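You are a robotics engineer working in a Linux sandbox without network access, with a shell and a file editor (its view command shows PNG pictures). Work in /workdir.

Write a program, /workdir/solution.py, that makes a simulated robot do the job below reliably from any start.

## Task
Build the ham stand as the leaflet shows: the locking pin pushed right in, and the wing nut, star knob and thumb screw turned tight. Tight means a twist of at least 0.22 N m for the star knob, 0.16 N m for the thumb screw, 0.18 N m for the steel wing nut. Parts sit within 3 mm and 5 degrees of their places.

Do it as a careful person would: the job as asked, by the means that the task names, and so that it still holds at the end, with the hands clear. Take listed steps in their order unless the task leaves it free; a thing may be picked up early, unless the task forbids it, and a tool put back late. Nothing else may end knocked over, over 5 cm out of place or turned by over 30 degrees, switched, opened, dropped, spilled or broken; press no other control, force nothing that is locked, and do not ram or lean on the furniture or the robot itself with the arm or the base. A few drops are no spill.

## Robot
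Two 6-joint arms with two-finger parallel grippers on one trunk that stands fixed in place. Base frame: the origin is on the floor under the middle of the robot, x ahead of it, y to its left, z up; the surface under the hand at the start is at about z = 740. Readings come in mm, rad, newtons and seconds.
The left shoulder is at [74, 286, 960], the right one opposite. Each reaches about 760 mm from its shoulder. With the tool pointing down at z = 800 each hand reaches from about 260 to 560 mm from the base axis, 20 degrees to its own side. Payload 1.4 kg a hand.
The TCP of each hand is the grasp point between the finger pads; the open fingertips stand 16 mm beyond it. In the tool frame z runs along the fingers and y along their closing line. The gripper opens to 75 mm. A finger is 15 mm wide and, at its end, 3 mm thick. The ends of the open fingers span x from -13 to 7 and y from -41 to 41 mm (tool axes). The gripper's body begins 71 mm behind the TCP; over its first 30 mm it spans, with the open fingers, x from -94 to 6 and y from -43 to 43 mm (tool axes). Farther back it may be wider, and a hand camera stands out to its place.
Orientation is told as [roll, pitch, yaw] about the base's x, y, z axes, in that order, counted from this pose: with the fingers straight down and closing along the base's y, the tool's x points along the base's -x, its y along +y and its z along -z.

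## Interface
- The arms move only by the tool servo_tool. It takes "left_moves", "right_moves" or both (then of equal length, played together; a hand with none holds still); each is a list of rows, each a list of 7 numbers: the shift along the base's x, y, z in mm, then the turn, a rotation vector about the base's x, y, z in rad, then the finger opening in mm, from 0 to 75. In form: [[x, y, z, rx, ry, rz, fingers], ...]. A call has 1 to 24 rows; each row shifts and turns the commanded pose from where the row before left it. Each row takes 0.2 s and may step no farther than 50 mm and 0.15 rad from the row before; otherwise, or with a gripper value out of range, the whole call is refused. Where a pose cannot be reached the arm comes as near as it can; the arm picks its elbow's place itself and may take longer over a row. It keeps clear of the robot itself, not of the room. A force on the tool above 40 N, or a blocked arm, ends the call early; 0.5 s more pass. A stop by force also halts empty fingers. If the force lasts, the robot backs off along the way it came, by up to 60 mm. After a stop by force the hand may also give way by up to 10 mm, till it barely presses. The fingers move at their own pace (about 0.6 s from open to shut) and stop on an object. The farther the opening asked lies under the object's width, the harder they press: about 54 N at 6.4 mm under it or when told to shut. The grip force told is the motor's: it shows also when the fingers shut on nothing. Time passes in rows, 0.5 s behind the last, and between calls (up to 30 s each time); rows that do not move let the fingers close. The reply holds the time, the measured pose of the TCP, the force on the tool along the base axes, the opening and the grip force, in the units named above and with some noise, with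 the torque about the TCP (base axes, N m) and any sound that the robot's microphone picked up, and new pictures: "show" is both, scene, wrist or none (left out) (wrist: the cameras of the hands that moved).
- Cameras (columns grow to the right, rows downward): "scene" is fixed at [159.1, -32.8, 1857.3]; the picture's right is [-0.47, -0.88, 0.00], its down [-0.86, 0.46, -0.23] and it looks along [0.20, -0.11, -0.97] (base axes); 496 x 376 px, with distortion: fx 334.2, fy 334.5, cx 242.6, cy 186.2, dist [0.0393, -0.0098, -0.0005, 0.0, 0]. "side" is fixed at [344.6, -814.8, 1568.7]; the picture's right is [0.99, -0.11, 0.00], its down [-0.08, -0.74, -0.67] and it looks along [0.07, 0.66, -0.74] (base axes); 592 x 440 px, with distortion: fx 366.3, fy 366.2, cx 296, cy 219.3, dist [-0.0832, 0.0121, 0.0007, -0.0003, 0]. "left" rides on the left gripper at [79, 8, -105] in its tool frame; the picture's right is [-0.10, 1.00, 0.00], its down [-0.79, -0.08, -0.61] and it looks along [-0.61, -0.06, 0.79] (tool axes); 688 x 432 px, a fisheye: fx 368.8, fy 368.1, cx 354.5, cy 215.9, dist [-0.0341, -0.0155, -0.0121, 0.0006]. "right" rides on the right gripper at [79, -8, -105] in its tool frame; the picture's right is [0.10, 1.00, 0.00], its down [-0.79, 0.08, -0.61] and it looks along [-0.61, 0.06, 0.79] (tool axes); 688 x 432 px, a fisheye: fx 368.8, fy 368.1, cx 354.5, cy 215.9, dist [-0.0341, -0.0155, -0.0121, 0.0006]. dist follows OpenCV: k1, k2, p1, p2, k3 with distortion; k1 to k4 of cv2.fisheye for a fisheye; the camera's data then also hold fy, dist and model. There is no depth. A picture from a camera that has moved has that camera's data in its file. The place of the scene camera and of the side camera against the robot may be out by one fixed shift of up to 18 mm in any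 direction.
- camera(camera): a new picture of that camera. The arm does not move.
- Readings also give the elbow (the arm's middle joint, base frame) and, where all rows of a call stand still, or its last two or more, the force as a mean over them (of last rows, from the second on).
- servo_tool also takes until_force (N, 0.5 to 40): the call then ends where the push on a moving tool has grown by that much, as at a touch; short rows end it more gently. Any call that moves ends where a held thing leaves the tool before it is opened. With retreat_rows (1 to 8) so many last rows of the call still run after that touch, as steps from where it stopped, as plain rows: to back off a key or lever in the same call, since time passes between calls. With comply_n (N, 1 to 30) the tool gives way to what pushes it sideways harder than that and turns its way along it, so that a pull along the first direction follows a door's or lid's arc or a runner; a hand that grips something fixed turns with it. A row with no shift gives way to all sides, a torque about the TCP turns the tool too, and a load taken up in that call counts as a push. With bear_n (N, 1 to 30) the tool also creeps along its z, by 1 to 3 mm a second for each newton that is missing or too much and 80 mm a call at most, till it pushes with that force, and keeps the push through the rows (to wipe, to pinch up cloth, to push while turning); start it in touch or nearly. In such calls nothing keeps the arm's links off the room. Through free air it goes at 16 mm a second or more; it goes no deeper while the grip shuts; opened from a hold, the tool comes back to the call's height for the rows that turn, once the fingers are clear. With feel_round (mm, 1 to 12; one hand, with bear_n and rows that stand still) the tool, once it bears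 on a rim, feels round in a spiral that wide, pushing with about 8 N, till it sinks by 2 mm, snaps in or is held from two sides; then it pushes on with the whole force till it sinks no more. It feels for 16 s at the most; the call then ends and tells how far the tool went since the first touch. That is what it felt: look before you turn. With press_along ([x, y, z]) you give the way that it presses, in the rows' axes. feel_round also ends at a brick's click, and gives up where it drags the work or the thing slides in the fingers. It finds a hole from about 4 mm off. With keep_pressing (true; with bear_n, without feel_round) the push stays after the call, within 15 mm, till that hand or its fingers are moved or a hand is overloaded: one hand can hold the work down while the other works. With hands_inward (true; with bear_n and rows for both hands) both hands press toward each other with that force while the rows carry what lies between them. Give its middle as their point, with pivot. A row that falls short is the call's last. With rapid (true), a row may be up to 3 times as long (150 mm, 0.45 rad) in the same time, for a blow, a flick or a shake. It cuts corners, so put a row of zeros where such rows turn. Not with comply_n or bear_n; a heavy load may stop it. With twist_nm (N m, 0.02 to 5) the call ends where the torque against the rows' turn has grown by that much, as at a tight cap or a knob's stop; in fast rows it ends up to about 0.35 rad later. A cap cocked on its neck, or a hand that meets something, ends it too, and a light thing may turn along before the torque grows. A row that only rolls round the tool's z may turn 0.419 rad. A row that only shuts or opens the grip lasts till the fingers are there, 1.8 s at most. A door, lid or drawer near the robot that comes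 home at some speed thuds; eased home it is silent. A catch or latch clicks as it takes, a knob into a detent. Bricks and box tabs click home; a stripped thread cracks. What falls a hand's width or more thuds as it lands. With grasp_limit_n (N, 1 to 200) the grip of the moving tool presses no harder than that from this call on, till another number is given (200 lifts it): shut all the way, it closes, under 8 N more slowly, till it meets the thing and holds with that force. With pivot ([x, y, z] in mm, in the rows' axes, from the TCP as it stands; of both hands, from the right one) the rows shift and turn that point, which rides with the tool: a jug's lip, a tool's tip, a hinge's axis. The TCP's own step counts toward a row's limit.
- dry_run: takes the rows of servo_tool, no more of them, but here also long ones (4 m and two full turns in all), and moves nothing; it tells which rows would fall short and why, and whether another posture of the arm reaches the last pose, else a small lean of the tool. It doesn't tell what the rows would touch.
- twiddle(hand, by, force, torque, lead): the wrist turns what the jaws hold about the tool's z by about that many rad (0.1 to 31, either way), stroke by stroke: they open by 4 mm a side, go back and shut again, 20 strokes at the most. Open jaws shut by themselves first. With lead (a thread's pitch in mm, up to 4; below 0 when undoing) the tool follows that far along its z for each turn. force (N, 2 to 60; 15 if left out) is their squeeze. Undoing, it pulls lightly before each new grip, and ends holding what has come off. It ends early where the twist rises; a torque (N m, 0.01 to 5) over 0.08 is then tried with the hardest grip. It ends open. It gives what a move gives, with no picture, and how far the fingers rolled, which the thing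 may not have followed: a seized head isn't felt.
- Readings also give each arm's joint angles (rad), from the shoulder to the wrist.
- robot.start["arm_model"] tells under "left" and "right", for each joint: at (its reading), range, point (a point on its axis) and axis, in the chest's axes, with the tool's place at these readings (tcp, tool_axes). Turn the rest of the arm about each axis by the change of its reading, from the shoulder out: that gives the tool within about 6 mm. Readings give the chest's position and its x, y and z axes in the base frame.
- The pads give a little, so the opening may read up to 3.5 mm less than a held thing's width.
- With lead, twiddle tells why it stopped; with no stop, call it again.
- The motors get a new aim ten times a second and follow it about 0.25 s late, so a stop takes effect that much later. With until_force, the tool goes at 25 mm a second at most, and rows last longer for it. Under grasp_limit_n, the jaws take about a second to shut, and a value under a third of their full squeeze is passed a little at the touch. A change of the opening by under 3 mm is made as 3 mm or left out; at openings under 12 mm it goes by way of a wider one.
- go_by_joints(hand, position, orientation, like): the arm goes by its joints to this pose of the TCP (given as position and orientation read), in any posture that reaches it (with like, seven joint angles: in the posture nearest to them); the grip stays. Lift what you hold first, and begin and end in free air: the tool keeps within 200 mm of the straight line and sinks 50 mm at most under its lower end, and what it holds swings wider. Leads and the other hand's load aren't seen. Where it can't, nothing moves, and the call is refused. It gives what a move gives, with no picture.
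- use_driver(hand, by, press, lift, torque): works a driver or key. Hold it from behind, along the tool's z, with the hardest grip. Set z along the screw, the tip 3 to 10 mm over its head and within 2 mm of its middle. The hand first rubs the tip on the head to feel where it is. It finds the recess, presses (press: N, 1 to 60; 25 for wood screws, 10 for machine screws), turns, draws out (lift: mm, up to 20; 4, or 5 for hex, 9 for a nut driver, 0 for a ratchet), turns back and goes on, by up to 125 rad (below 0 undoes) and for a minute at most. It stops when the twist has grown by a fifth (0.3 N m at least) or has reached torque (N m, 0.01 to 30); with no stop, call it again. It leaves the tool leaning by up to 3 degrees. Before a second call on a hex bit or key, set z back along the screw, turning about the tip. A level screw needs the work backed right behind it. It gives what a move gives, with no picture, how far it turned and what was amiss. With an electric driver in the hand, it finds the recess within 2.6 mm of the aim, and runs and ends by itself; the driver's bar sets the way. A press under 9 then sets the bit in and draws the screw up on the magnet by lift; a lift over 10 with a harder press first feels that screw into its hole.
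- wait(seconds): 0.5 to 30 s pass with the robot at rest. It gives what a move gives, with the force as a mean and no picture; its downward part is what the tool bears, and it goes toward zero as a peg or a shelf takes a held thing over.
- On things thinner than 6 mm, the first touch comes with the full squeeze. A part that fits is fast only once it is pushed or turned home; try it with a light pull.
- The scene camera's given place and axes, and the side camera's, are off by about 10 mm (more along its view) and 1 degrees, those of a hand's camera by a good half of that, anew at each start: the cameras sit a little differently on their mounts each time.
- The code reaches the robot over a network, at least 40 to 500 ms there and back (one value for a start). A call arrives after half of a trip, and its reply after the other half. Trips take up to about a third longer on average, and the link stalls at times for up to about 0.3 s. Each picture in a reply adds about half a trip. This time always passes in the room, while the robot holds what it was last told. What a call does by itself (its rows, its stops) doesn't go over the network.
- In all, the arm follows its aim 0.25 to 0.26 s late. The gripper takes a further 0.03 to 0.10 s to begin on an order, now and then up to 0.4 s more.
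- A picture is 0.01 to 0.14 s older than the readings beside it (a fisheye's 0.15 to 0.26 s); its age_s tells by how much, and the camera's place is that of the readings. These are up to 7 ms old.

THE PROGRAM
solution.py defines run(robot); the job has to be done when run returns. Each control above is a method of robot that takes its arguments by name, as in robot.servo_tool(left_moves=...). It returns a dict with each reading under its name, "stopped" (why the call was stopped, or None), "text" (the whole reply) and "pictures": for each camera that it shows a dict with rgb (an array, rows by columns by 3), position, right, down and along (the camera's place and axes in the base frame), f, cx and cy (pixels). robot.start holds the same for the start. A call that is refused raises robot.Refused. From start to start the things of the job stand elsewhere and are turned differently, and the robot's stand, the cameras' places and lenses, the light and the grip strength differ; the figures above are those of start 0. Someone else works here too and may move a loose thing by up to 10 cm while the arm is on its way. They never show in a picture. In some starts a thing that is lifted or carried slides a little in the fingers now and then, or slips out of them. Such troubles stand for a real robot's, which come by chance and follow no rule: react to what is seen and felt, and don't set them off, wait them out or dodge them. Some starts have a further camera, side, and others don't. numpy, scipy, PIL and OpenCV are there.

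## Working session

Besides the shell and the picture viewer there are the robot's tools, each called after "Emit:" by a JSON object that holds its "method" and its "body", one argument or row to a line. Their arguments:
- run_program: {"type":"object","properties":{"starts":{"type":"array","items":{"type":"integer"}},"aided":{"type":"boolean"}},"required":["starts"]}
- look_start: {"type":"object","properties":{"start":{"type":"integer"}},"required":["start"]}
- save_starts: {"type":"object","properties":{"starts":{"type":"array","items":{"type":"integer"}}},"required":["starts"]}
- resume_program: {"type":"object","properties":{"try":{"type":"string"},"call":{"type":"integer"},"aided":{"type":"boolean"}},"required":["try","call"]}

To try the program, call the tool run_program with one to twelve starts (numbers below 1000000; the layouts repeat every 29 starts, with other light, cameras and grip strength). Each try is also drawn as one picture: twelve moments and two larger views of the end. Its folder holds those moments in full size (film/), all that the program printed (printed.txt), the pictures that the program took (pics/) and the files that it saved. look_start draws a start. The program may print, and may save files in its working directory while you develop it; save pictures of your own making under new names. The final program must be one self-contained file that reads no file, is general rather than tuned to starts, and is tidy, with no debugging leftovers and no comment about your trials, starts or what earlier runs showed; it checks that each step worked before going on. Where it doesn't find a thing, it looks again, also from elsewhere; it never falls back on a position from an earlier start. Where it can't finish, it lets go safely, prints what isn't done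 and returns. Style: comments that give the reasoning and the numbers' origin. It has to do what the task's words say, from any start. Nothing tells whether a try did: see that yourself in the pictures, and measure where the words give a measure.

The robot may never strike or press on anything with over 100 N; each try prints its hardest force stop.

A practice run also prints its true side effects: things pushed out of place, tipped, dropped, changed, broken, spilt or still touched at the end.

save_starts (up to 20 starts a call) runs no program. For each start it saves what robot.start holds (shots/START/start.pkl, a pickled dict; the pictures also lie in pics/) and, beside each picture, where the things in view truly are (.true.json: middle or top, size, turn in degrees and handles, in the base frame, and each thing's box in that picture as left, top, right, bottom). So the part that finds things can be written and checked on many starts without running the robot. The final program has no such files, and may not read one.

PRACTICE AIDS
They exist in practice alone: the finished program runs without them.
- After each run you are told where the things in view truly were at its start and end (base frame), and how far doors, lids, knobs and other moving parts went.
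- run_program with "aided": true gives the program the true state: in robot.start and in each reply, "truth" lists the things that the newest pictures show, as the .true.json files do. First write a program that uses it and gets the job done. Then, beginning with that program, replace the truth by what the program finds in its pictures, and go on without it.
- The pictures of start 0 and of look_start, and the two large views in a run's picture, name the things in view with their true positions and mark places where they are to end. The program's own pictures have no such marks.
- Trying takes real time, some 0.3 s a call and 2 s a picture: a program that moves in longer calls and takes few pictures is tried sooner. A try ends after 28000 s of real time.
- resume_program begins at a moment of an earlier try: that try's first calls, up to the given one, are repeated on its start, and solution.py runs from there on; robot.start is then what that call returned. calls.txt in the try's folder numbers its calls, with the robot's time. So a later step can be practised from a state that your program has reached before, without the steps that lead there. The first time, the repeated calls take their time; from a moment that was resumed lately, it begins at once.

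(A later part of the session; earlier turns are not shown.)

```bash
cd /workdir && ls -la . src dev && wc -l src/*.py && cat src/a_geometry.py src/b_parts.py
```

```text
.:
total 176
drwxr-xr-x 11 agent agent  4096 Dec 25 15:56 .
drwxr-xr-x 22 root  root   4096 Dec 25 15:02 ..
drwxr-xr-x  2 agent agent  4096 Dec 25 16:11 __pycache__
-rw-r--r--  1 agent agent 64791 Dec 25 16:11 all.py
drwxr-xr-x  2 agent agent  4096 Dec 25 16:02 dev
drwxr-xr-x  3 agent agent  4096 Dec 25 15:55 old
drwxr-xr-x  2 agent agent  4096 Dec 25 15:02 pics
drwxr-xr-x 19 agent agent  4096 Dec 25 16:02 runs
drwxr-xr-x 42 agent agent  4096 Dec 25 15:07 shots
-rw-r--r--  1 agent agent 69303 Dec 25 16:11 solution.py
drwxr-xr-x  2 agent agent  4096 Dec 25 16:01 src
drwxr-xr-x  3 agent agent  4096 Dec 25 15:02 start0
drwxr-xr-x  2 agent agent  4096 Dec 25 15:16 v

dev:
total 772
drwxr-xr-x  2 agent agent   4096 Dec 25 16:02 .
drwxr-xr-x 11 agent agent   4096 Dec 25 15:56 ..
-rw-r--r--  1 agent agent   4851 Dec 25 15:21 base0.py
-rwxr-xr-x  1 agent agent    161 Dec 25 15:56 build.sh
-rw-r--r--  1 agent agent 339226 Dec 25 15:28 cal008.pkl
-rw-r--r--  1 agent agent 296409 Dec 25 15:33 cal009.pkl
-rw-r--r--  1 agent agent    474 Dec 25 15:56 env.py
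-rw-r--r--  1 agent agent    446 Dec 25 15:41 f1.py
-rw-r--r--  1 agent agent    832 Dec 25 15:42 f2.py
-rw-r--r--  1 agent agent   1294 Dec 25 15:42 f3.py
-rw-r--r--  1 agent agent   3408 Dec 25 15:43 f4.py
-rw-r--r--  1 agent agent    884 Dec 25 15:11 k0.py
-rw-r--r--  1 agent agent    781 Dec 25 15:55 k1.py
-rw-r--r--  1 agent agent   1539 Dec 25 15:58 k2.py
-rw-r--r--  1 agent agent    635 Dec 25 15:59 k3.py
-rw-r--r--  1 agent agent   1519 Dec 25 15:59 k4.py
-rw-r--r--  1 agent agent    254 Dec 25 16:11 m1.py
-rw-r--r--  1 agent agent    457 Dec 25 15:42 mount008.pkl
-rw-r--r--  1 agent agent   2957 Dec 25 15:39 pfit.py
-rw-r--r--  1 agent agent   5231 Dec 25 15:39 pm.py
-rw-r--r--  1 agent agent   2607 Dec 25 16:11 rec.py
-rw-r--r--  1 agent agent    794 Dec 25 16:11 s1.py
-rw-r--r--  1 agent agent    927 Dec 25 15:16 sheet.py
-rw-r--r--  1 agent agent    393 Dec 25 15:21 t1.py
-rw-r--r--  1 agent agent    823 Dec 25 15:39 t10.py
-rw-r--r--  1 agent agent    922 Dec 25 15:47 t11.py
-rw-r--r--  1 agent agent    386 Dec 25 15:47 t12.py
-rw-r--r--  1 agent agent   1177 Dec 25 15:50 t13.py
-rw-r--r--  1 agent agent    547 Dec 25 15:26 t2.py
-rw-r--r--  1 agent agent    929 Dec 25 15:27 t3.py
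-rw-r--r--  1 agent agent   2693 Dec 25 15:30 t4.py
-rw-r--r--  1 agent agent   2077 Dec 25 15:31 t5.py
-rw-r--r--  1 agent agent    725 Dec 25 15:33 t6.py
-rw-r--r--  1 agent agent    523 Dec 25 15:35 t7.py
-rw-r--r--  1 agent agent    256 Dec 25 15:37 t8.py
-rw-r--r--  1 agent agent   2396 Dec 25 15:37 t9.py
-rw-r--r--  1 agent agent   1651 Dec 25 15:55 tools.py

src:
total 88
drwxr-xr-x  2 agent agent  4096 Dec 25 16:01 .
drwxr-xr-x 11 agent agent  4096 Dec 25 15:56 ..
-rw-r--r--  1 agent agent  8017 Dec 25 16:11 a_geometry.py
-rw-r--r--  1 agent agent  9205 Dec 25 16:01 b_parts.py
-rw-r--r--  1 agent agent  8674 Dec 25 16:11 c_vision.py
-rw-r--r--  1 agent agent  3370 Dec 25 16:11 d_belief.py
-rw-r--r--  1 agent agent 12575 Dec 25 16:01 e_arm.py
-rw-r--r--  1 agent agent  9080 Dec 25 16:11 f_bench.py
-rw-r--r--  1 agent agent 13870 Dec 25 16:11 g_search.py
  229 src/a_geometry.py
  194 src/b_parts.py
  154 src/c_vision.py
   81 src/d_belief.py
  240 src/e_arm.py
  175 src/f_bench.py
  253 src/g_search.py
 1326 total
import contextlib
import functools
import itertools

import cv2
import numpy as np
from scipy.linalg import block_diag
from scipy.spatial import ConvexHull
from scipy.spatial.distance import cdist
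from scipy.spatial.transform import Rotation

# ------------------------------------------------------------------ geometry
# Lengths are in mm, angles in rad. A pose is a 4 x 4 matrix; a twist is a
# shift followed by a rotation vector.

DEG = np.pi / 180
X, Y, Z = np.eye(3)


def rot(vector):
    """Rotation matrix of a rotation vector."""
    return cv2.Rodrigues(np.asarray(vector, float))[0]


def rotvec(matrix):
    return Rotation.from_matrix(matrix[:3, :3]).as_rotvec()


def pose(place=(0, 0, 0), turn=None):
    out = np.eye(4)
    out[:3, 3] = place
    if turn is not None:
        out[:3, :3] = turn if np.ndim(turn) == 2 else rot(turn)
    return out


def yawed(angle, place=(0, 0, 0)):
    return pose(place, angle * Z)


def inv(a):
    return np.linalg.inv(a)


def apply(a, points):
    """Moves points by a pose, or by each of a stack of poses."""
    shift = a[..., :3, 3] if a.ndim == 2 else a[..., None, :3, 3]
    return np.asarray(points, float) @ np.swapaxes(a[..., :3, :3], -1, -2) + shift


def from_twist(twist):
    return pose(twist[:3], twist[3:])


def to_twist(a):
    return np.r_[a[:3, 3], rotvec(a)]


def adjoint(a):
    """Carries a small twist from the frame a into the frame that a is given in."""
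    out = np.kron(np.eye(2), a[:3, :3])
    out[:3, 3:] = np.cross(a[:3, 3], a[:3, :3].T).T
    return out


def shifted(a, shift):
    """The pose moved along the base's axes."""
    return pose(shift) @ a


def turned(a, point, vector):
    """The pose turned about a point, both given in the base frame."""
    return pose(point, vector) @ pose(-np.asarray(point, float)) @ a


def between(a, b, share):
    """Straight line for the place, even turn for the axes."""
    turn = rot(share * rotvec(b[:3, :3] @ a[:3, :3].T))
    return pose(a[:3, 3] + share * (b[:3, 3] - a[:3, 3]), turn @ a[:3, :3])


def apart(a, b):
    """Distance and angle between two poses."""
    return norm(a[:3, 3] - b[:3, 3]), norm(rotvec(a[:3, :3].T @ b[:3, :3]))


def norm(vector):
    return float(np.linalg.norm(vector))


def unit(vector):
    return vector / (np.linalg.norm(vector, axis=-1, keepdims=True) + 1e-12)


def wrap(angle, period=2 * np.pi):
    return (angle + period / 2) % period - period / 2


def heading(vector):
    return float(np.arctan2(vector[1], vector[0]))


class Solid:
    """A convex body, the hull of some points, less convex holes.

    A smooth one shows only its silhouette.
    """

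    def __init__(self, points, holes=(), smooth=False):
        self.points, self.holes, self.smooth = np.asarray(points, float), holes, smooth
        hull = ConvexHull(self.points)
        first = np.unique(hull.equations.round(4) + 0.0, axis=0, return_index=True)[1]
        self.planes = hull.equations[first]
        self.edges = []
        for i, (corners, neighbours) in enumerate(zip(hull.simplices, hull.neighbors)):
            for k, j in enumerate(neighbours):
                n1, n2 = hull.equations[i, :3], hull.equations[j, :3]
                if i < j and n1 @ n2 < 0.9999:
                    self.edges.append((*np.delete(corners, k), n1, n2))

    def span(self, eye, rays, grow):
        """Where the rays eye + t * ray enter and leave the hull."""
        height = self.planes[:, :3] @ eye + self.planes[:, 3] - grow
        rate = rays @ self.planes[:, :3].T + 1e-12
        t = -height / rate
        return (np.where(rate < 0, t, 0).max(axis=1).clip(0),
                np.where(rate > 0, t, 1).min(axis=1).clip(max=1))

    def hides(self, eye, rays, grow):
        enter, leave = self.span(eye, rays, grow)
        hit = enter < leave
        for hole in self.holes:
            index = np.flatnonzero(hit)
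            a, b = hole.span(eye, rays[index], 0.1)
            hit[index[(a <= enter[index]) & (b >= leave[index])]] = False
        return hit

    def distance(self, points):
        """A lower bound of the distance to the hull; negative inside."""
        return (points @ self.planes[:, :3].T + self.planes[:, 3]).max(axis=-1)

    def gap(self, points):
        """The same, but a point in a hole is outside."""
        return np.max([self.distance(points)] + [-hole.distance(points) for hole in self.holes], axis=0)


class Model:
    """Solids in one frame, with points spread along their edges."""

    def __init__(self, solids, step=2.0):
        self.solids = solids
        rows = []
        for solid in solids:
            for body in (solid, *solid.holes):
                for i, j, n1, n2 in body.edges:
                    a, b = body.points[i], body.points[j]
                    crease = n1 @ n2 < np.cos(35 * DEG) and not solid.smooth
                    if crease or body is solid:
                        count = max(1, round(norm(b - a) / step))
                        for share in (np.arange(count) + 0.5) / count:
                            rows.append([*(a + share * (b - a)), *unit(b - a), *n1, *n2,
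                                         crease, body is not solid, norm(b - a) / count])
        rows = np.array(rows).reshape(-1, 15)
        self.points, self.tangents, self.n1, self.n2 = np.split(rows[:, :12], 4, axis=1)
        self.crease, self.of_hole, self.length = rows[:, 12] > 0, rows[:, 13] > 0, rows[:, 14]
        # Where two solids meet flush, one face of the edge is buried and no edge shows.
        def buried(direction):
            return self.distance(self.points + 0.2 * direction) < 0
        across = unit(self.n1 - self.n2)
        self.seam = (buried(across) | buried(-across)) & ~buried(self.n1 + self.n2) & ~self.of_hole
        corners = np.vstack([solid.points for solid in solids])
        self.corners = corners[ConvexHull(corners).vertices]
        self.middle = (corners.min(axis=0) + corners.max(axis=0)) / 2
        self.radius = np.linalg.norm(corners - self.middle, axis=1).max()

    def hides(self, eye, points, grow=-0.15):
        hidden = np.zeros(len(points), bool)
        rays = points - eye
        # Only rays that pass through the bounding sphere can be blocked.
        t = (rays @ (self.middle - eye) / (rays ** 2).sum(axis=1)).clip(0, 1)
        near = np.linalg.norm(eye + t[:, None] * rays - self.middle, axis=1) < self.radius + 3
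        for solid in self.solids:
            index = np.flatnonzero(near & ~hidden)
            if len(index):
                hidden[index] = solid.hides(eye, rays[index], grow)
        return hidden

    def outline(self, eye):
        """Indices of the edge points that show as an edge from the eye."""
        sight = eye - self.points
        front1, front2 = (self.n1 * sight).sum(axis=1) > 0, (self.n2 * sight).sum(axis=1) > 0
        index = np.flatnonzero((self.of_hole | (front1 != front2) | (self.crease & front1)) & ~self.seam)
        return index[~self.hides(eye, self.points[index])]

    def distance(self, points):
        return np.min([solid.distance(points) for solid in self.solids], axis=0)

    def gap(self, points):
        return np.min([solid.gap(points) for solid in self.solids], axis=0)


def box(x, y, z):
    return np.array(list(itertools.product(x, y, z)), float)


def both(half):
    return -half, half


def lathe(profile, centre=(0, 0), sides=24):
    """Points of a round body along z, from (radius, z) pairs."""
    angles = np.arange(sides) * 2 * np.pi / sides
    return np.array([[centre[0] + r * np.cos(a), centre[1] + r * np.sin(a), z]
                     for r, z in profile for a in angles])


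def along_x(points):
    """Lays a body that was built along z along x."""
    return points[:, [2, 0, 1]]


def along_y(points):
    """Lays a body that was built along z along y."""
    return points[:, [0, 2, 1]]


def plate(outline, y):
    """A flat piece from its (x, z) outline and its span in y."""
    return np.array([[x, side, z] for x, z in outline for side in y], float)


# ------------------------------------------------------------------ the parts
# All sizes were measured on close pictures of the parts, to about 0.3 mm.

TABLE = 740.0
HALF_TURN = yawed(np.pi)
UPRIGHT = np.eye(4)


class Kind:
    """What is known of a part before it is seen.

    rests: the ways it can lie on the table; perches: the ways it stands in the holder.
    same: turns that leave it as it is; alike: turns that change it little.
    pinches: (middle, closing line, width) of the places to take it by.
    """

    def __init__(self, name, colour, solids, step, rests=(UPRIGHT,), perches=(), same=(), alike=(), pinches=()):
        self.name, self.colour, self.model = name, colour, Model(solids, step)
        self.same, self.alike, self.pinches = [np.eye(4), *same], [np.eye(4), *alike], pinches
        self.rests = [shifted(rest, Z * (TABLE - apply(rest, self.model.corners)[:, 2].min())) for rest in rests]
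        self.perches = [pose(Z * (TABLE + height)) for height in perches]
        cells = np.unique((self.model.points / 5).round(), axis=0, return_index=True)[1]
        self.skin = self.model.points[cells]


def lying(axis, degrees=90):
    return pose(turn=axis * degrees * DEG)


def mirrored(outline):
    return [(-x, z) for x, z in outline]


def bore(radius, z, centre=(0, 0)):
    return lathe([(radius, z[0]), (radius, z[1])], centre, 16)


def make_board():
    """Origin on the table under its middle, x toward the socket."""
    tray = Solid(box((-25, 95.3), both(46.1), (23.8, 24)))  # only its rim shows
    cross = [Solid(along_y(bore(4.3, (15.3 * side, 34.8 * side), (150, 46)))) for side in (-1, 1)]
    mortise = Solid(box((134.7, 165.3), both(15.3), (24, 64)))
    return Kind("board", "wood", [
        Solid(box(both(200), both(80), (6, 24)), [tray]),
        Solid(box((115.2, 184.8), both(34.8), (24, 64)), [mortise, *cross]),
        Solid(lathe([(4, 24), (4, 32), (3, 33)], (-150, 0), 16)),
        Solid(lathe([(3.2, 24), (3.2, 40.5), (1.7, 42)], (-68, 0), 16)),
    ], 3.0, rests=[], perches=[0], alike=[HALF_TURN])


def make_rest():
    """Origin under the peg hole, x along the tail."""
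    solids = [Solid(box((-30, 100), both(20), (0, 3)), [Solid(bore(4.1, (0, 3))), Solid(bore(3.2, (0, 3), (82, 0)))])]
    wing = np.array([(-30, 20, 15), (22.2, 20, 15), (-22, 58.2, 48.2), (14, 58.2, 48.2)])
    for side in (-1, 1):
        solids.append(Solid(box((-30, 51.5), (17 * side, 20 * side), (3, 15.8))))
        solids.append(Solid(np.vstack([wing, wing + (0, -2.1, 2.1)]) * (1, side, 1)))
        solids.append(Solid(lathe([(2.3, 3), (2.3, 17), (0.3, 23)], (18 * side, 0), 10), smooth=True))
    return Kind("spiked rest", "steel", solids, 2.0, pinches=[((x, 0, 9), Y, 40) for x in (34, 44)])


def make_nut():
    """Origin under the hub, wings along x."""
    wing = [(5, 1.3), (11.3, 4), (18, 12.3), (17.2, 18.8), (13.7, 21), (10.3, 20.3), (5, 9.7)]
    return Kind("wing nut", "steel", [
        Solid(lathe([(6.8, 0), (6.6, 10)], sides=20), [Solid(bore(3, (0, 10)))]),
        Solid(plate(wing, both(1.7))), Solid(plate(mirrored(wing), both(1.7))),
    ], 1.0, rests=[lying(X), UPRIGHT], same=[HALF_TURN], pinches=[((0, 0, 15), X, 36)])


def make_upright():
    """Origin under its foot, the cross hole along y."""
    return Kind("upright", "wood", [
        Solid(box(both(15), both(15), (0, 150)), [Solid(along_y(bore(4.4, both(15), (0, 17))))]),
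        Solid(np.vstack([box(both(9), both(9), (150, 166.3)), box(both(6), both(6), (169.5,))])),
        Solid(lathe([(3.8, 169.5), (3.8, 184), (2.8, 185)], sides=16)),
    ], 2.0, rests=[UPRIGHT, lying(X), lying(Y)], same=[HALF_TURN], alike=[yawed(90 * DEG)],
        pinches=[((0, 0, z), axis, 30) for z in (135, 100) for axis in (X, Y)])


def make_pin():
    """Origin where the shaft leaves the head, the shaft along y."""
    return Kind("locking pin", "wood", [
        Solid(box(both(10.8), (-23.5, 0), both(10.8))),
        Solid(along_y(lathe([(4, 0), (4, 60.5), (2.5, 62.5)], sides=16))),
    ], 1.5, same=[lying(Y, angle) for angle in (90, 180, 270)],
        pinches=[((0, -12, 0), axis, 21.6) for axis in (X, Z)])


def make_arm():
    """Origin under the big hole, the small one toward -x."""
    holes = [Solid(box(both(9.1), both(9.1), (0, 20))), Solid(box((-86.1, -73.9), both(6.1), (0, 20)))]
    return Kind("wooden arm", "wood", [Solid(box((-105, 25), both(20), (0, 20)), holes)], 2.0,
                same=[pose((0, 0, 20), np.pi * X)], alike=[yawed(np.pi, (-80, 0, 0))],
                pinches=[((x, 0, 10), Y, 40) for x in (-20, -45)])


def make_knob():
    """Origin under the hub. Its lobes are rounded, so only their silhouette counts."""
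    lobe = np.array([[r * np.cos(a * DEG), side * r * np.sin(a * DEG), 0]
                     for r, a in ((19.9, 4), (18.8, 12), (16.3, 32)) for side in (-1, 1)] + [[-3, 0, 0]])
    lobe = np.vstack([lobe + 9.5 * Z, lobe + 19.4 * Z, 0.75 * lobe + 23 * Z])
    turns = [yawed(angle * DEG) for angle in range(0, 360, 60)]
    solids = [Solid(lathe([(14.3, 0), (14.3, 9.5)]), smooth=True)]
    solids += [Solid(apply(turn, lobe), smooth=True) for turn in turns]
    return Kind("star knob", "dark", solids, 1.5, same=turns[1:], alike=[yawed(30 * DEG)],
                pinches=[((0, 0, 14), turn[:3, 1], 35) for turn in turns[:3]])


def make_ring():
    """Origin on top of the square peg, the ring's axis along x."""
    def hoop(radius):
        return along_x(lathe([(radius, -11), (radius, 11)], (0, 42), 48))
    band = [((0, 33.7 * np.sin(a), 42 + 33.7 * np.cos(a)), X, 22) for a in np.array([0, 50, -50, 90, -90]) * DEG]
    return Kind("hoof ring", "steel", [
        Solid(hoop(35.5), [Solid(hoop(32))]),
        Solid(box(both(11), both(9.4), (74, 86)), [Solid(bore(3.8, (76, 86)))]),
        Solid(box(both(11), both(11), (0, 8.3))),
        Solid(box(both(6), both(6), (-19, 0))),
    ], 2.0, rests=[lying(Y)], perches=[45], same=[HALF_TURN], pinches=[*band, ((0, 0, 81), Y, 18.8)])


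def make_screw():
    """Origin at the tip, the paddle along x."""
    paddle = [(8.4, 44), (17, 52), (17, 60.7), (15.5, 63.3), (12, 65)]
    return Kind("thumb screw", "steel", [
        Solid(lathe([(2.9, 0), (3.65, 1), (3.65, 38)], sides=16)),
        Solid(lathe([(8.1, 38), (8.1, 44)], sides=20)),
        Solid(plate(paddle + mirrored(paddle), both(2.2))),
    ], 1.2, rests=[lying(X), UPRIGHT], perches=[7], same=[HALF_TURN],
        pinches=[((0, 0, 56), X, 34), ((0, 0, 56), Y, 4.4)])


def make_holder():
    holes = [Solid(box((-81, -49), both(16), (5, 45))), Solid(bore(4.4, (7, 45), (70, 0)))]
    return Kind("holder", "wood", [Solid(box(both(95), both(40), (0, 45)), holes)], 3.0, alike=[HALF_TURN])


def make_leaflet():
    """Origin under the middle of its lower edge; it leans back along y."""
    face = box(both(210), (0, 1), (0,))
    return Kind("leaflet", "steel", [Solid(np.vstack([face, face + (0, 192, 265), face + (0, 192, 0)]))], 8.0)


BOARD, REST, NUT, POST, PIN = make_board(), make_rest(), make_nut(), make_upright(), make_pin()
ARM, KNOB, RING, SCREW = make_arm(), make_knob(), make_ring(), make_screw()
HOLDER, LEAFLET = make_holder(), make_leaflet()

# ------------------------------------------------------------------ the hand
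# A finger, measured on its silhouette: at each z of the tool its back edge
# and its thickness. Its front edge is straight, at x = 7, and its inner face
# draws back by 3 mm from tip to root.

FINGER_Z = np.array([16, 4.4, -10.2, -52.2])
FINGER_BACK = np.array([-3.4, -16.7, -29, -63.6])
FINGER_THICK = np.array([2.5, 4.4, 6.4, 21.5])


def finger_faces(z):
    """y of the inner and the outer face of a shut finger."""
    inner = 3.07 * (16 - z) / 70 - 0.15
    return inner, inner + np.interp(-z, -FINGER_Z, FINGER_THICK)


@functools.lru_cache(maxsize=None)
def fingers(opening):
    solids = []
    for side in (-1, 1):
        levels = [box((back, 6.9), side * (opening / 2 + np.array(finger_faces(z))), (z,))
                  for z, back in zip(FINGER_Z, FINGER_BACK)]
        solids += [Solid(np.vstack(levels[:3]), smooth=True), Solid(np.vstack(levels[2:]), smooth=True)]
    return Model(solids)


PALM = Model([Solid(box((-94, 9), both(66), (-100, -50)))], 50)


@functools.lru_cache(maxsize=None)
def hand_balls(opening):
    """Balls (x, y, z, radius) that cover the hand, finest at the fingertips."""
    balls = []
    for z in (16, 12, 8, 3, -3, -10, -20, -30, -41):
        back = np.interp(-z, -FINGER_Z, FINGER_BACK)
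        for x in np.linspace(back, 7, int((7 - back) / (5 if z > -12 else 12)) + 2):
            balls += [(x, side * (opening / 2 + y), z, 0) for y in finger_faces(z) for side in (-1, 1)]
    span = max(opening / 2 + 23, 43) - 8
    balls += [(x, y, -57, 8) for x in np.linspace(-87, 0, 7) for y in np.linspace(-span, span, 7)]
    balls += [(x, y, -82, 18) for x in (-76, -44, -12) for y in (-28, 0, 28)]
    balls += [(-44, 0, z, 32) for z in (-115, -145)]                   # the motors
    balls += [(x, 0, -135, 12) for x in (0, 25, 50)]                   # the camera's bracket
    balls += [(87 + 0.79 * a, y, -115 + 0.61 * a, 17) for a in (-11, 11) for y in (-19, 0, 19)]  # the camera
    return np.array(balls)
```

```bash
cd /workdir && cat src/c_vision.py src/d_belief.py
```

```text
# ------------------------------------------------------------------ pictures

class View:
    """A hand camera's picture with its fisheye lens. The camera's frame is right, down, along."""

    def __init__(self, picture):
        self.rgb = np.asarray(picture["rgb"])
        self.size = np.array(self.rgb.shape[1::-1])
        self.focal = np.array([picture["f"], picture["fy"]])
        self.centre = np.array([picture["cx"], picture["cy"]])
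        self.dist = np.asarray(picture["dist"], float)
        axes = np.column_stack([picture[name] for name in ("right", "down", "along")])
        self.told = pose(picture["position"], Rotation.from_matrix(axes).as_matrix())
        # In logarithms a shadow shifts the first channel only, and a colour
        # cast adds a constant; the 12 keeps the grain of dark parts small.
        r, g, b = np.moveaxis(np.log(self.rgb.astype(np.float32) + 12), 2, 0)
        self.channels = cv2.GaussianBlur(np.dstack([(r + g + b) / 3, r - g, g - b]), (0, 0), 0.6)

    def project(self, points):
        x, y, z = np.moveaxis(points, -1, 0)
        k, radius = self.dist, np.hypot(x, y) + 1e-9
        angle = np.arctan2(radius, z)
        a2 = np.minimum(angle, 1.15) ** 2
        scale = angle * (1 + a2 * (k[0] + a2 * (k[1] + a2 * (k[2] + a2 * k[3])))) / radius
        return np.stack([x * scale, y * scale], axis=-1) * self.focal + self.centre

    def inside(self, pixels, margin=4):
        # The lens's circle ends about 355 px from the middle.
        return (((pixels > margin) & (pixels < self.size - 1 - margin)).all(axis=-1)
                & (np.linalg.norm(pixels - self.centre, axis=-1) < 345))


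def sample(image, pixels):
    pixels = pixels.astype(np.float32)
    return cv2.remap(image, pixels[..., 0], pixels[..., 1], cv2.INTER_LINEAR,
                     borderMode=cv2.BORDER_REPLICATE)


class Edges:
    """A model's visible edges in one view, and the picture's contrast across them."""

    STEP = 0.5  # px between samples across an edge

    def __init__(self, view, model, seen, others, reach):
        eye = inv(seen)[:3, 3]
        index = model.outline(eye)
        points = apply(seen, model.points[index])
        keep = view.inside(view.project(points))
        for other, other_seen, grow in others:
            back = inv(other_seen)
            keep[keep] = ~other.hides(back[:3, 3], apply(back, points[keep]), grow)
        self.index, points = index[keep], points[keep]
        self.view, self.points = view, model.points[self.index]
        self.pixels = view.project(points)
        along = view.project(points + 0.1 * model.tangents[self.index] @ seen[:3, :3].T) - self.pixels
        # A point stands for as many pixels of edge as it covers, up to the
        # 5 px over which its contrast is averaged.
        self.weight = np.minimum(10 * np.linalg.norm(along, axis=1) * model.length[self.index], 5) / 5
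        along = unit(along)
        self.normals = along @ [[0, 1], [-1, 0]]
        self.offsets = np.arange(-reach - 2, reach + 2.1, self.STEP)
        self.contrast = np.zeros((len(points), len(self.offsets)), np.float32)
        if len(points):
            line = self.pixels[:, None] + self.offsets[:, None] * self.normals[:, None]
            colour = sum(sample(view.channels, line + s * along[:, None]) for s in (-2, -1, 0, 1, 2)) / 5
            step = (colour[:, 4:] - colour[:, :-4]) * np.float32([1, 2.5, 1.5])
            self.contrast[:, 2:-2] = np.linalg.norm(step, axis=2)

    def shift(self, seen):
        """How far each point moves across its edge when the model is seen at this pose."""
        return ((self.view.project(apply(seen, self.points)) - self.pixels) * self.normals).sum(axis=1)


def peaks(contrast, offsets):
    """Offsets and strengths (0 to 1) of the contrast's maxima along each line."""
    a, b, c = contrast[:, :-2], contrast[:, 1:-1], contrast[:, 2:]
    top = (b > a) & (b >= c)
    place = offsets[1:-1] + Edges.STEP * 0.5 * (a - c) / np.minimum(a - 2 * b + c, -1e-6) * top
    # Grain and wood figure give steps of about 0.05; true edges mostly over 0.15.
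    return place, np.where(top, b ** 2 / (b ** 2 + 0.12 ** 2), 0)


def search(slopes, place, strength, weight, mean, reach, rng):
    """The state, in units of its prior, that lays the most points on edges."""
    grid = np.arange(-reach, reach + 0.1, 0.5)
    hits = np.zeros((len(place), len(grid)), np.float32)
    rows, columns = np.nonzero(strength)
    cells = np.round((place[rows, columns] + reach) * 2).astype(int).clip(0, len(grid) - 1)
    hits[rows, cells] = strength[rows, columns]
    hits[:, [0, -1]] = 0
    some = rng.permutation(len(place))[:250]
    hits, slopes, weight = hits[some], slopes[some], weight[some] * len(place) / len(some)
    states, spread = mean[None], 1.0
    for width in np.geomspace(max(reach / 8, 1), 0.8, 5):
        field = hits
        for k in range(1, int(4 * width) + 1):
            near = cv2.dilate(hits, np.ones((1, 2 * k + 1), np.uint8))
            field = np.maximum(field, near * np.float32(np.exp(-0.5 * (k / 2 / width) ** 2)))
        steps = rng.standard_normal((800, len(mean))) * spread
        if len(states) > 1:
            # Stay within a few widths in the picture, but roam where the picture says little.
            values, axes = np.linalg.eigh(slopes.T @ slopes / len(slopes))
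            steps = steps * np.minimum(1, 1.2 * width / spread / np.sqrt(values.clip(1e-9))) @ axes.T
        states = np.vstack([states, states[rng.integers(len(states), size=len(steps))] + steps])
        cells = (np.float32(2 * states) @ np.float32(slopes.T) + (2 * reach + 0.5)).clip(0, len(grid) - 1).astype(np.int32)
        score = field.ravel()[cells + np.arange(len(slopes), dtype=np.int32) * len(grid)] @ weight - 1.0 * ((states - mean) ** 2).sum(axis=1)
        states, spread = states[np.argsort(-score)[:25]], spread * 0.7
    return states[0]


class Fit:
    """Fits a model's pose in one view to the edges, starting from a guess.

    prior is the covariance of the guess, as a twist in the model's frame;
    others lists what may hide the model, as (model, pose in the camera, margin).
    """

    def __init__(self, view, model, guess, prior, others):
        root = np.linalg.cholesky(prior)
        state, rng = np.zeros(6), np.random.default_rng(0)
        self.twist, self.covariance, self.seen = np.zeros(6), prior, guess
        self.count = self.score = self.support = self.evidence = self.surprise = 0.0
        # The search reaches three times as far as the guess is unsure.
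        corners = [view.project(apply(guess @ from_twist(0.1 * axis), model.corners)) for axis in (0 * root[0], *root.T)]
        spread = 10 * np.median(np.sqrt(((corners[1:] - corners[0]) ** 2).sum(axis=(0, 2))))
        reaches = [reach for reach in (min(round(2.5 * spread), 45), 10) if 6 < reach <= 2.5 * spread + 1]
        for stage, reach in enumerate(reaches + [5, 4]):
            edges = Edges(view, model, guess @ from_twist(root @ state), others, reach)
            if edges.weight.sum() < 3:
                return
            slopes = np.column_stack([100 * edges.shift(guess @ from_twist(root @ (state + 0.01 * axis)))
                                      for axis in np.eye(6)])
            place, strength = peaks(edges.contrast, edges.offsets)
            step = np.zeros(6)
            if stage < max(len(reaches), 1) and spread > 1:
                step = search(slopes, place, strength, edges.weight, -state, reach, rng)
            for width in (1.5, 1.2, 1.0, 0.8, 0.7, 0.6, 0.6, 0.6):
                miss = place - (slopes @ step)[:, None]
                chance = strength * np.exp(-0.5 * (miss / width) ** 2)
                total = chance.sum(axis=1)
                miss = (chance * miss).sum(axis=1) / (total + 1e-9)
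                # Neighbouring points share their errors, so each counts as 1 px of noise.
                trust = edges.weight * total ** 2 / (total + 0.1) / np.maximum(total, 0.5)
                information = slopes.T @ (slopes * trust[:, None]) + np.eye(6)
                step = step + np.linalg.solve(information, slopes.T @ (trust * miss) - state - step)
            state = state + step
        self.twist, self.covariance = root @ state, root @ np.linalg.inv(information) @ root.T
        self.seen, self.surprise = guess @ from_twist(self.twist), float(state @ state)
        self.count, self.score = float(edges.weight.sum()), float(edges.weight @ chance.max(axis=1))
        self.support = self.score / self.count
        # A wrong pose still finds edges under about a third of its points.
        self.evidence = self.score - 0.35 * self.count - 0.5 * self.surprise


# ------------------------------------------------------------------ what is believed
# The arms' errors, the cameras' mounts and the poses of all things share one
# Kalman filter, so that a picture of one thing also corrects the rest.

class Belief:
    def __init__(self):
        self.covariance, self.members = np.zeros((0, 0)), []

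    def join(self, member, sigma):
        start = len(self.covariance)
        self.covariance = block_diag(self.covariance, np.diag(np.square(sigma)))
        self.members.append(member)
        return slice(start, len(self.covariance))

    def predict(self, slopes):
        return slopes @ self.covariance @ slopes.T

    def learn(self, slopes, prior, mean, covariance):
        """A quantity that depends on the state went from (0, prior) to (mean, covariance)."""
        gain = np.linalg.solve(prior, slopes @ self.covariance).T
        self.covariance -= gain @ (prior - covariance) @ gain.T
        self.covariance = (self.covariance + self.covariance.T) / 2
        for member in self.members:
            member.correct((gain @ mean)[member.slot])

    def fade(self, slot, keep, noise):
        """Scales some errors by keep and adds noise (a covariance) to them."""
        self.covariance[slot] *= np.reshape(keep, (-1, 1))
        self.covariance[:, slot] *= keep
        self.covariance[slot, slot] += noise


class Frame:
    """An uncertain pose, given in its parent's frame (None: the base frame)."""

    def __init__(self, belief, parent, local, sigma):
        self.belief, self.parent, self.local = belief, parent, local
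        self.slot = belief.join(self, sigma)

    @property
    def pose(self):
        return self.parent.pose @ self.local if self.parent else self.local

    def slopes(self):
        """How the state's errors move this frame, as a twist in its own axes."""
        out = np.zeros((6, len(self.belief.covariance)))
        out[:, self.slot] = np.eye(6)
        return out + adjoint(inv(self.local)) @ self.parent.slopes() if self.parent else out

    def slopes_in(self, other):
        return self.slopes() - adjoint(inv(self.pose) @ other.pose) @ other.slopes()

    def correct(self, step):
        self.local = self.local @ from_twist(step)

    def blur(self, sigma, about=None, keep=1.0):
        """Makes the pose less sure, by a spread that is given in the frame about."""
        root = np.diag(sigma) if about is None else adjoint(inv(self.pose) @ about) * sigma
        self.belief.fade(self.slot, keep, root @ root.T)

    def put(self, parent, where, sigma, about=None):
        """Forgets the old pose; where is given in the base frame."""
        self.parent, self.local = parent, inv(parent.pose) @ where if parent else where
        self.blur(sigma, about, keep=0.0)


class Thing(Frame):
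    def __init__(self, table, kind):
        super().__init__(table.belief, table, np.eye(4), np.ones(6))
        self.table, self.kind, self.model = table, kind, kind.model

    @property
    def middle(self):
        return apply(self.pose, self.model.middle)

    def lay(self, where, shift, turn):
        """It lies on the table, so its height is known; a small thing may lie askew, a big one can't."""
        tilt = min(40 / self.model.radius ** 2, 0.06)
        self.put(self.table, where, [shift, shift, 0.5, tilt, tilt, turn], pose(apply(where, self.model.middle)))
```

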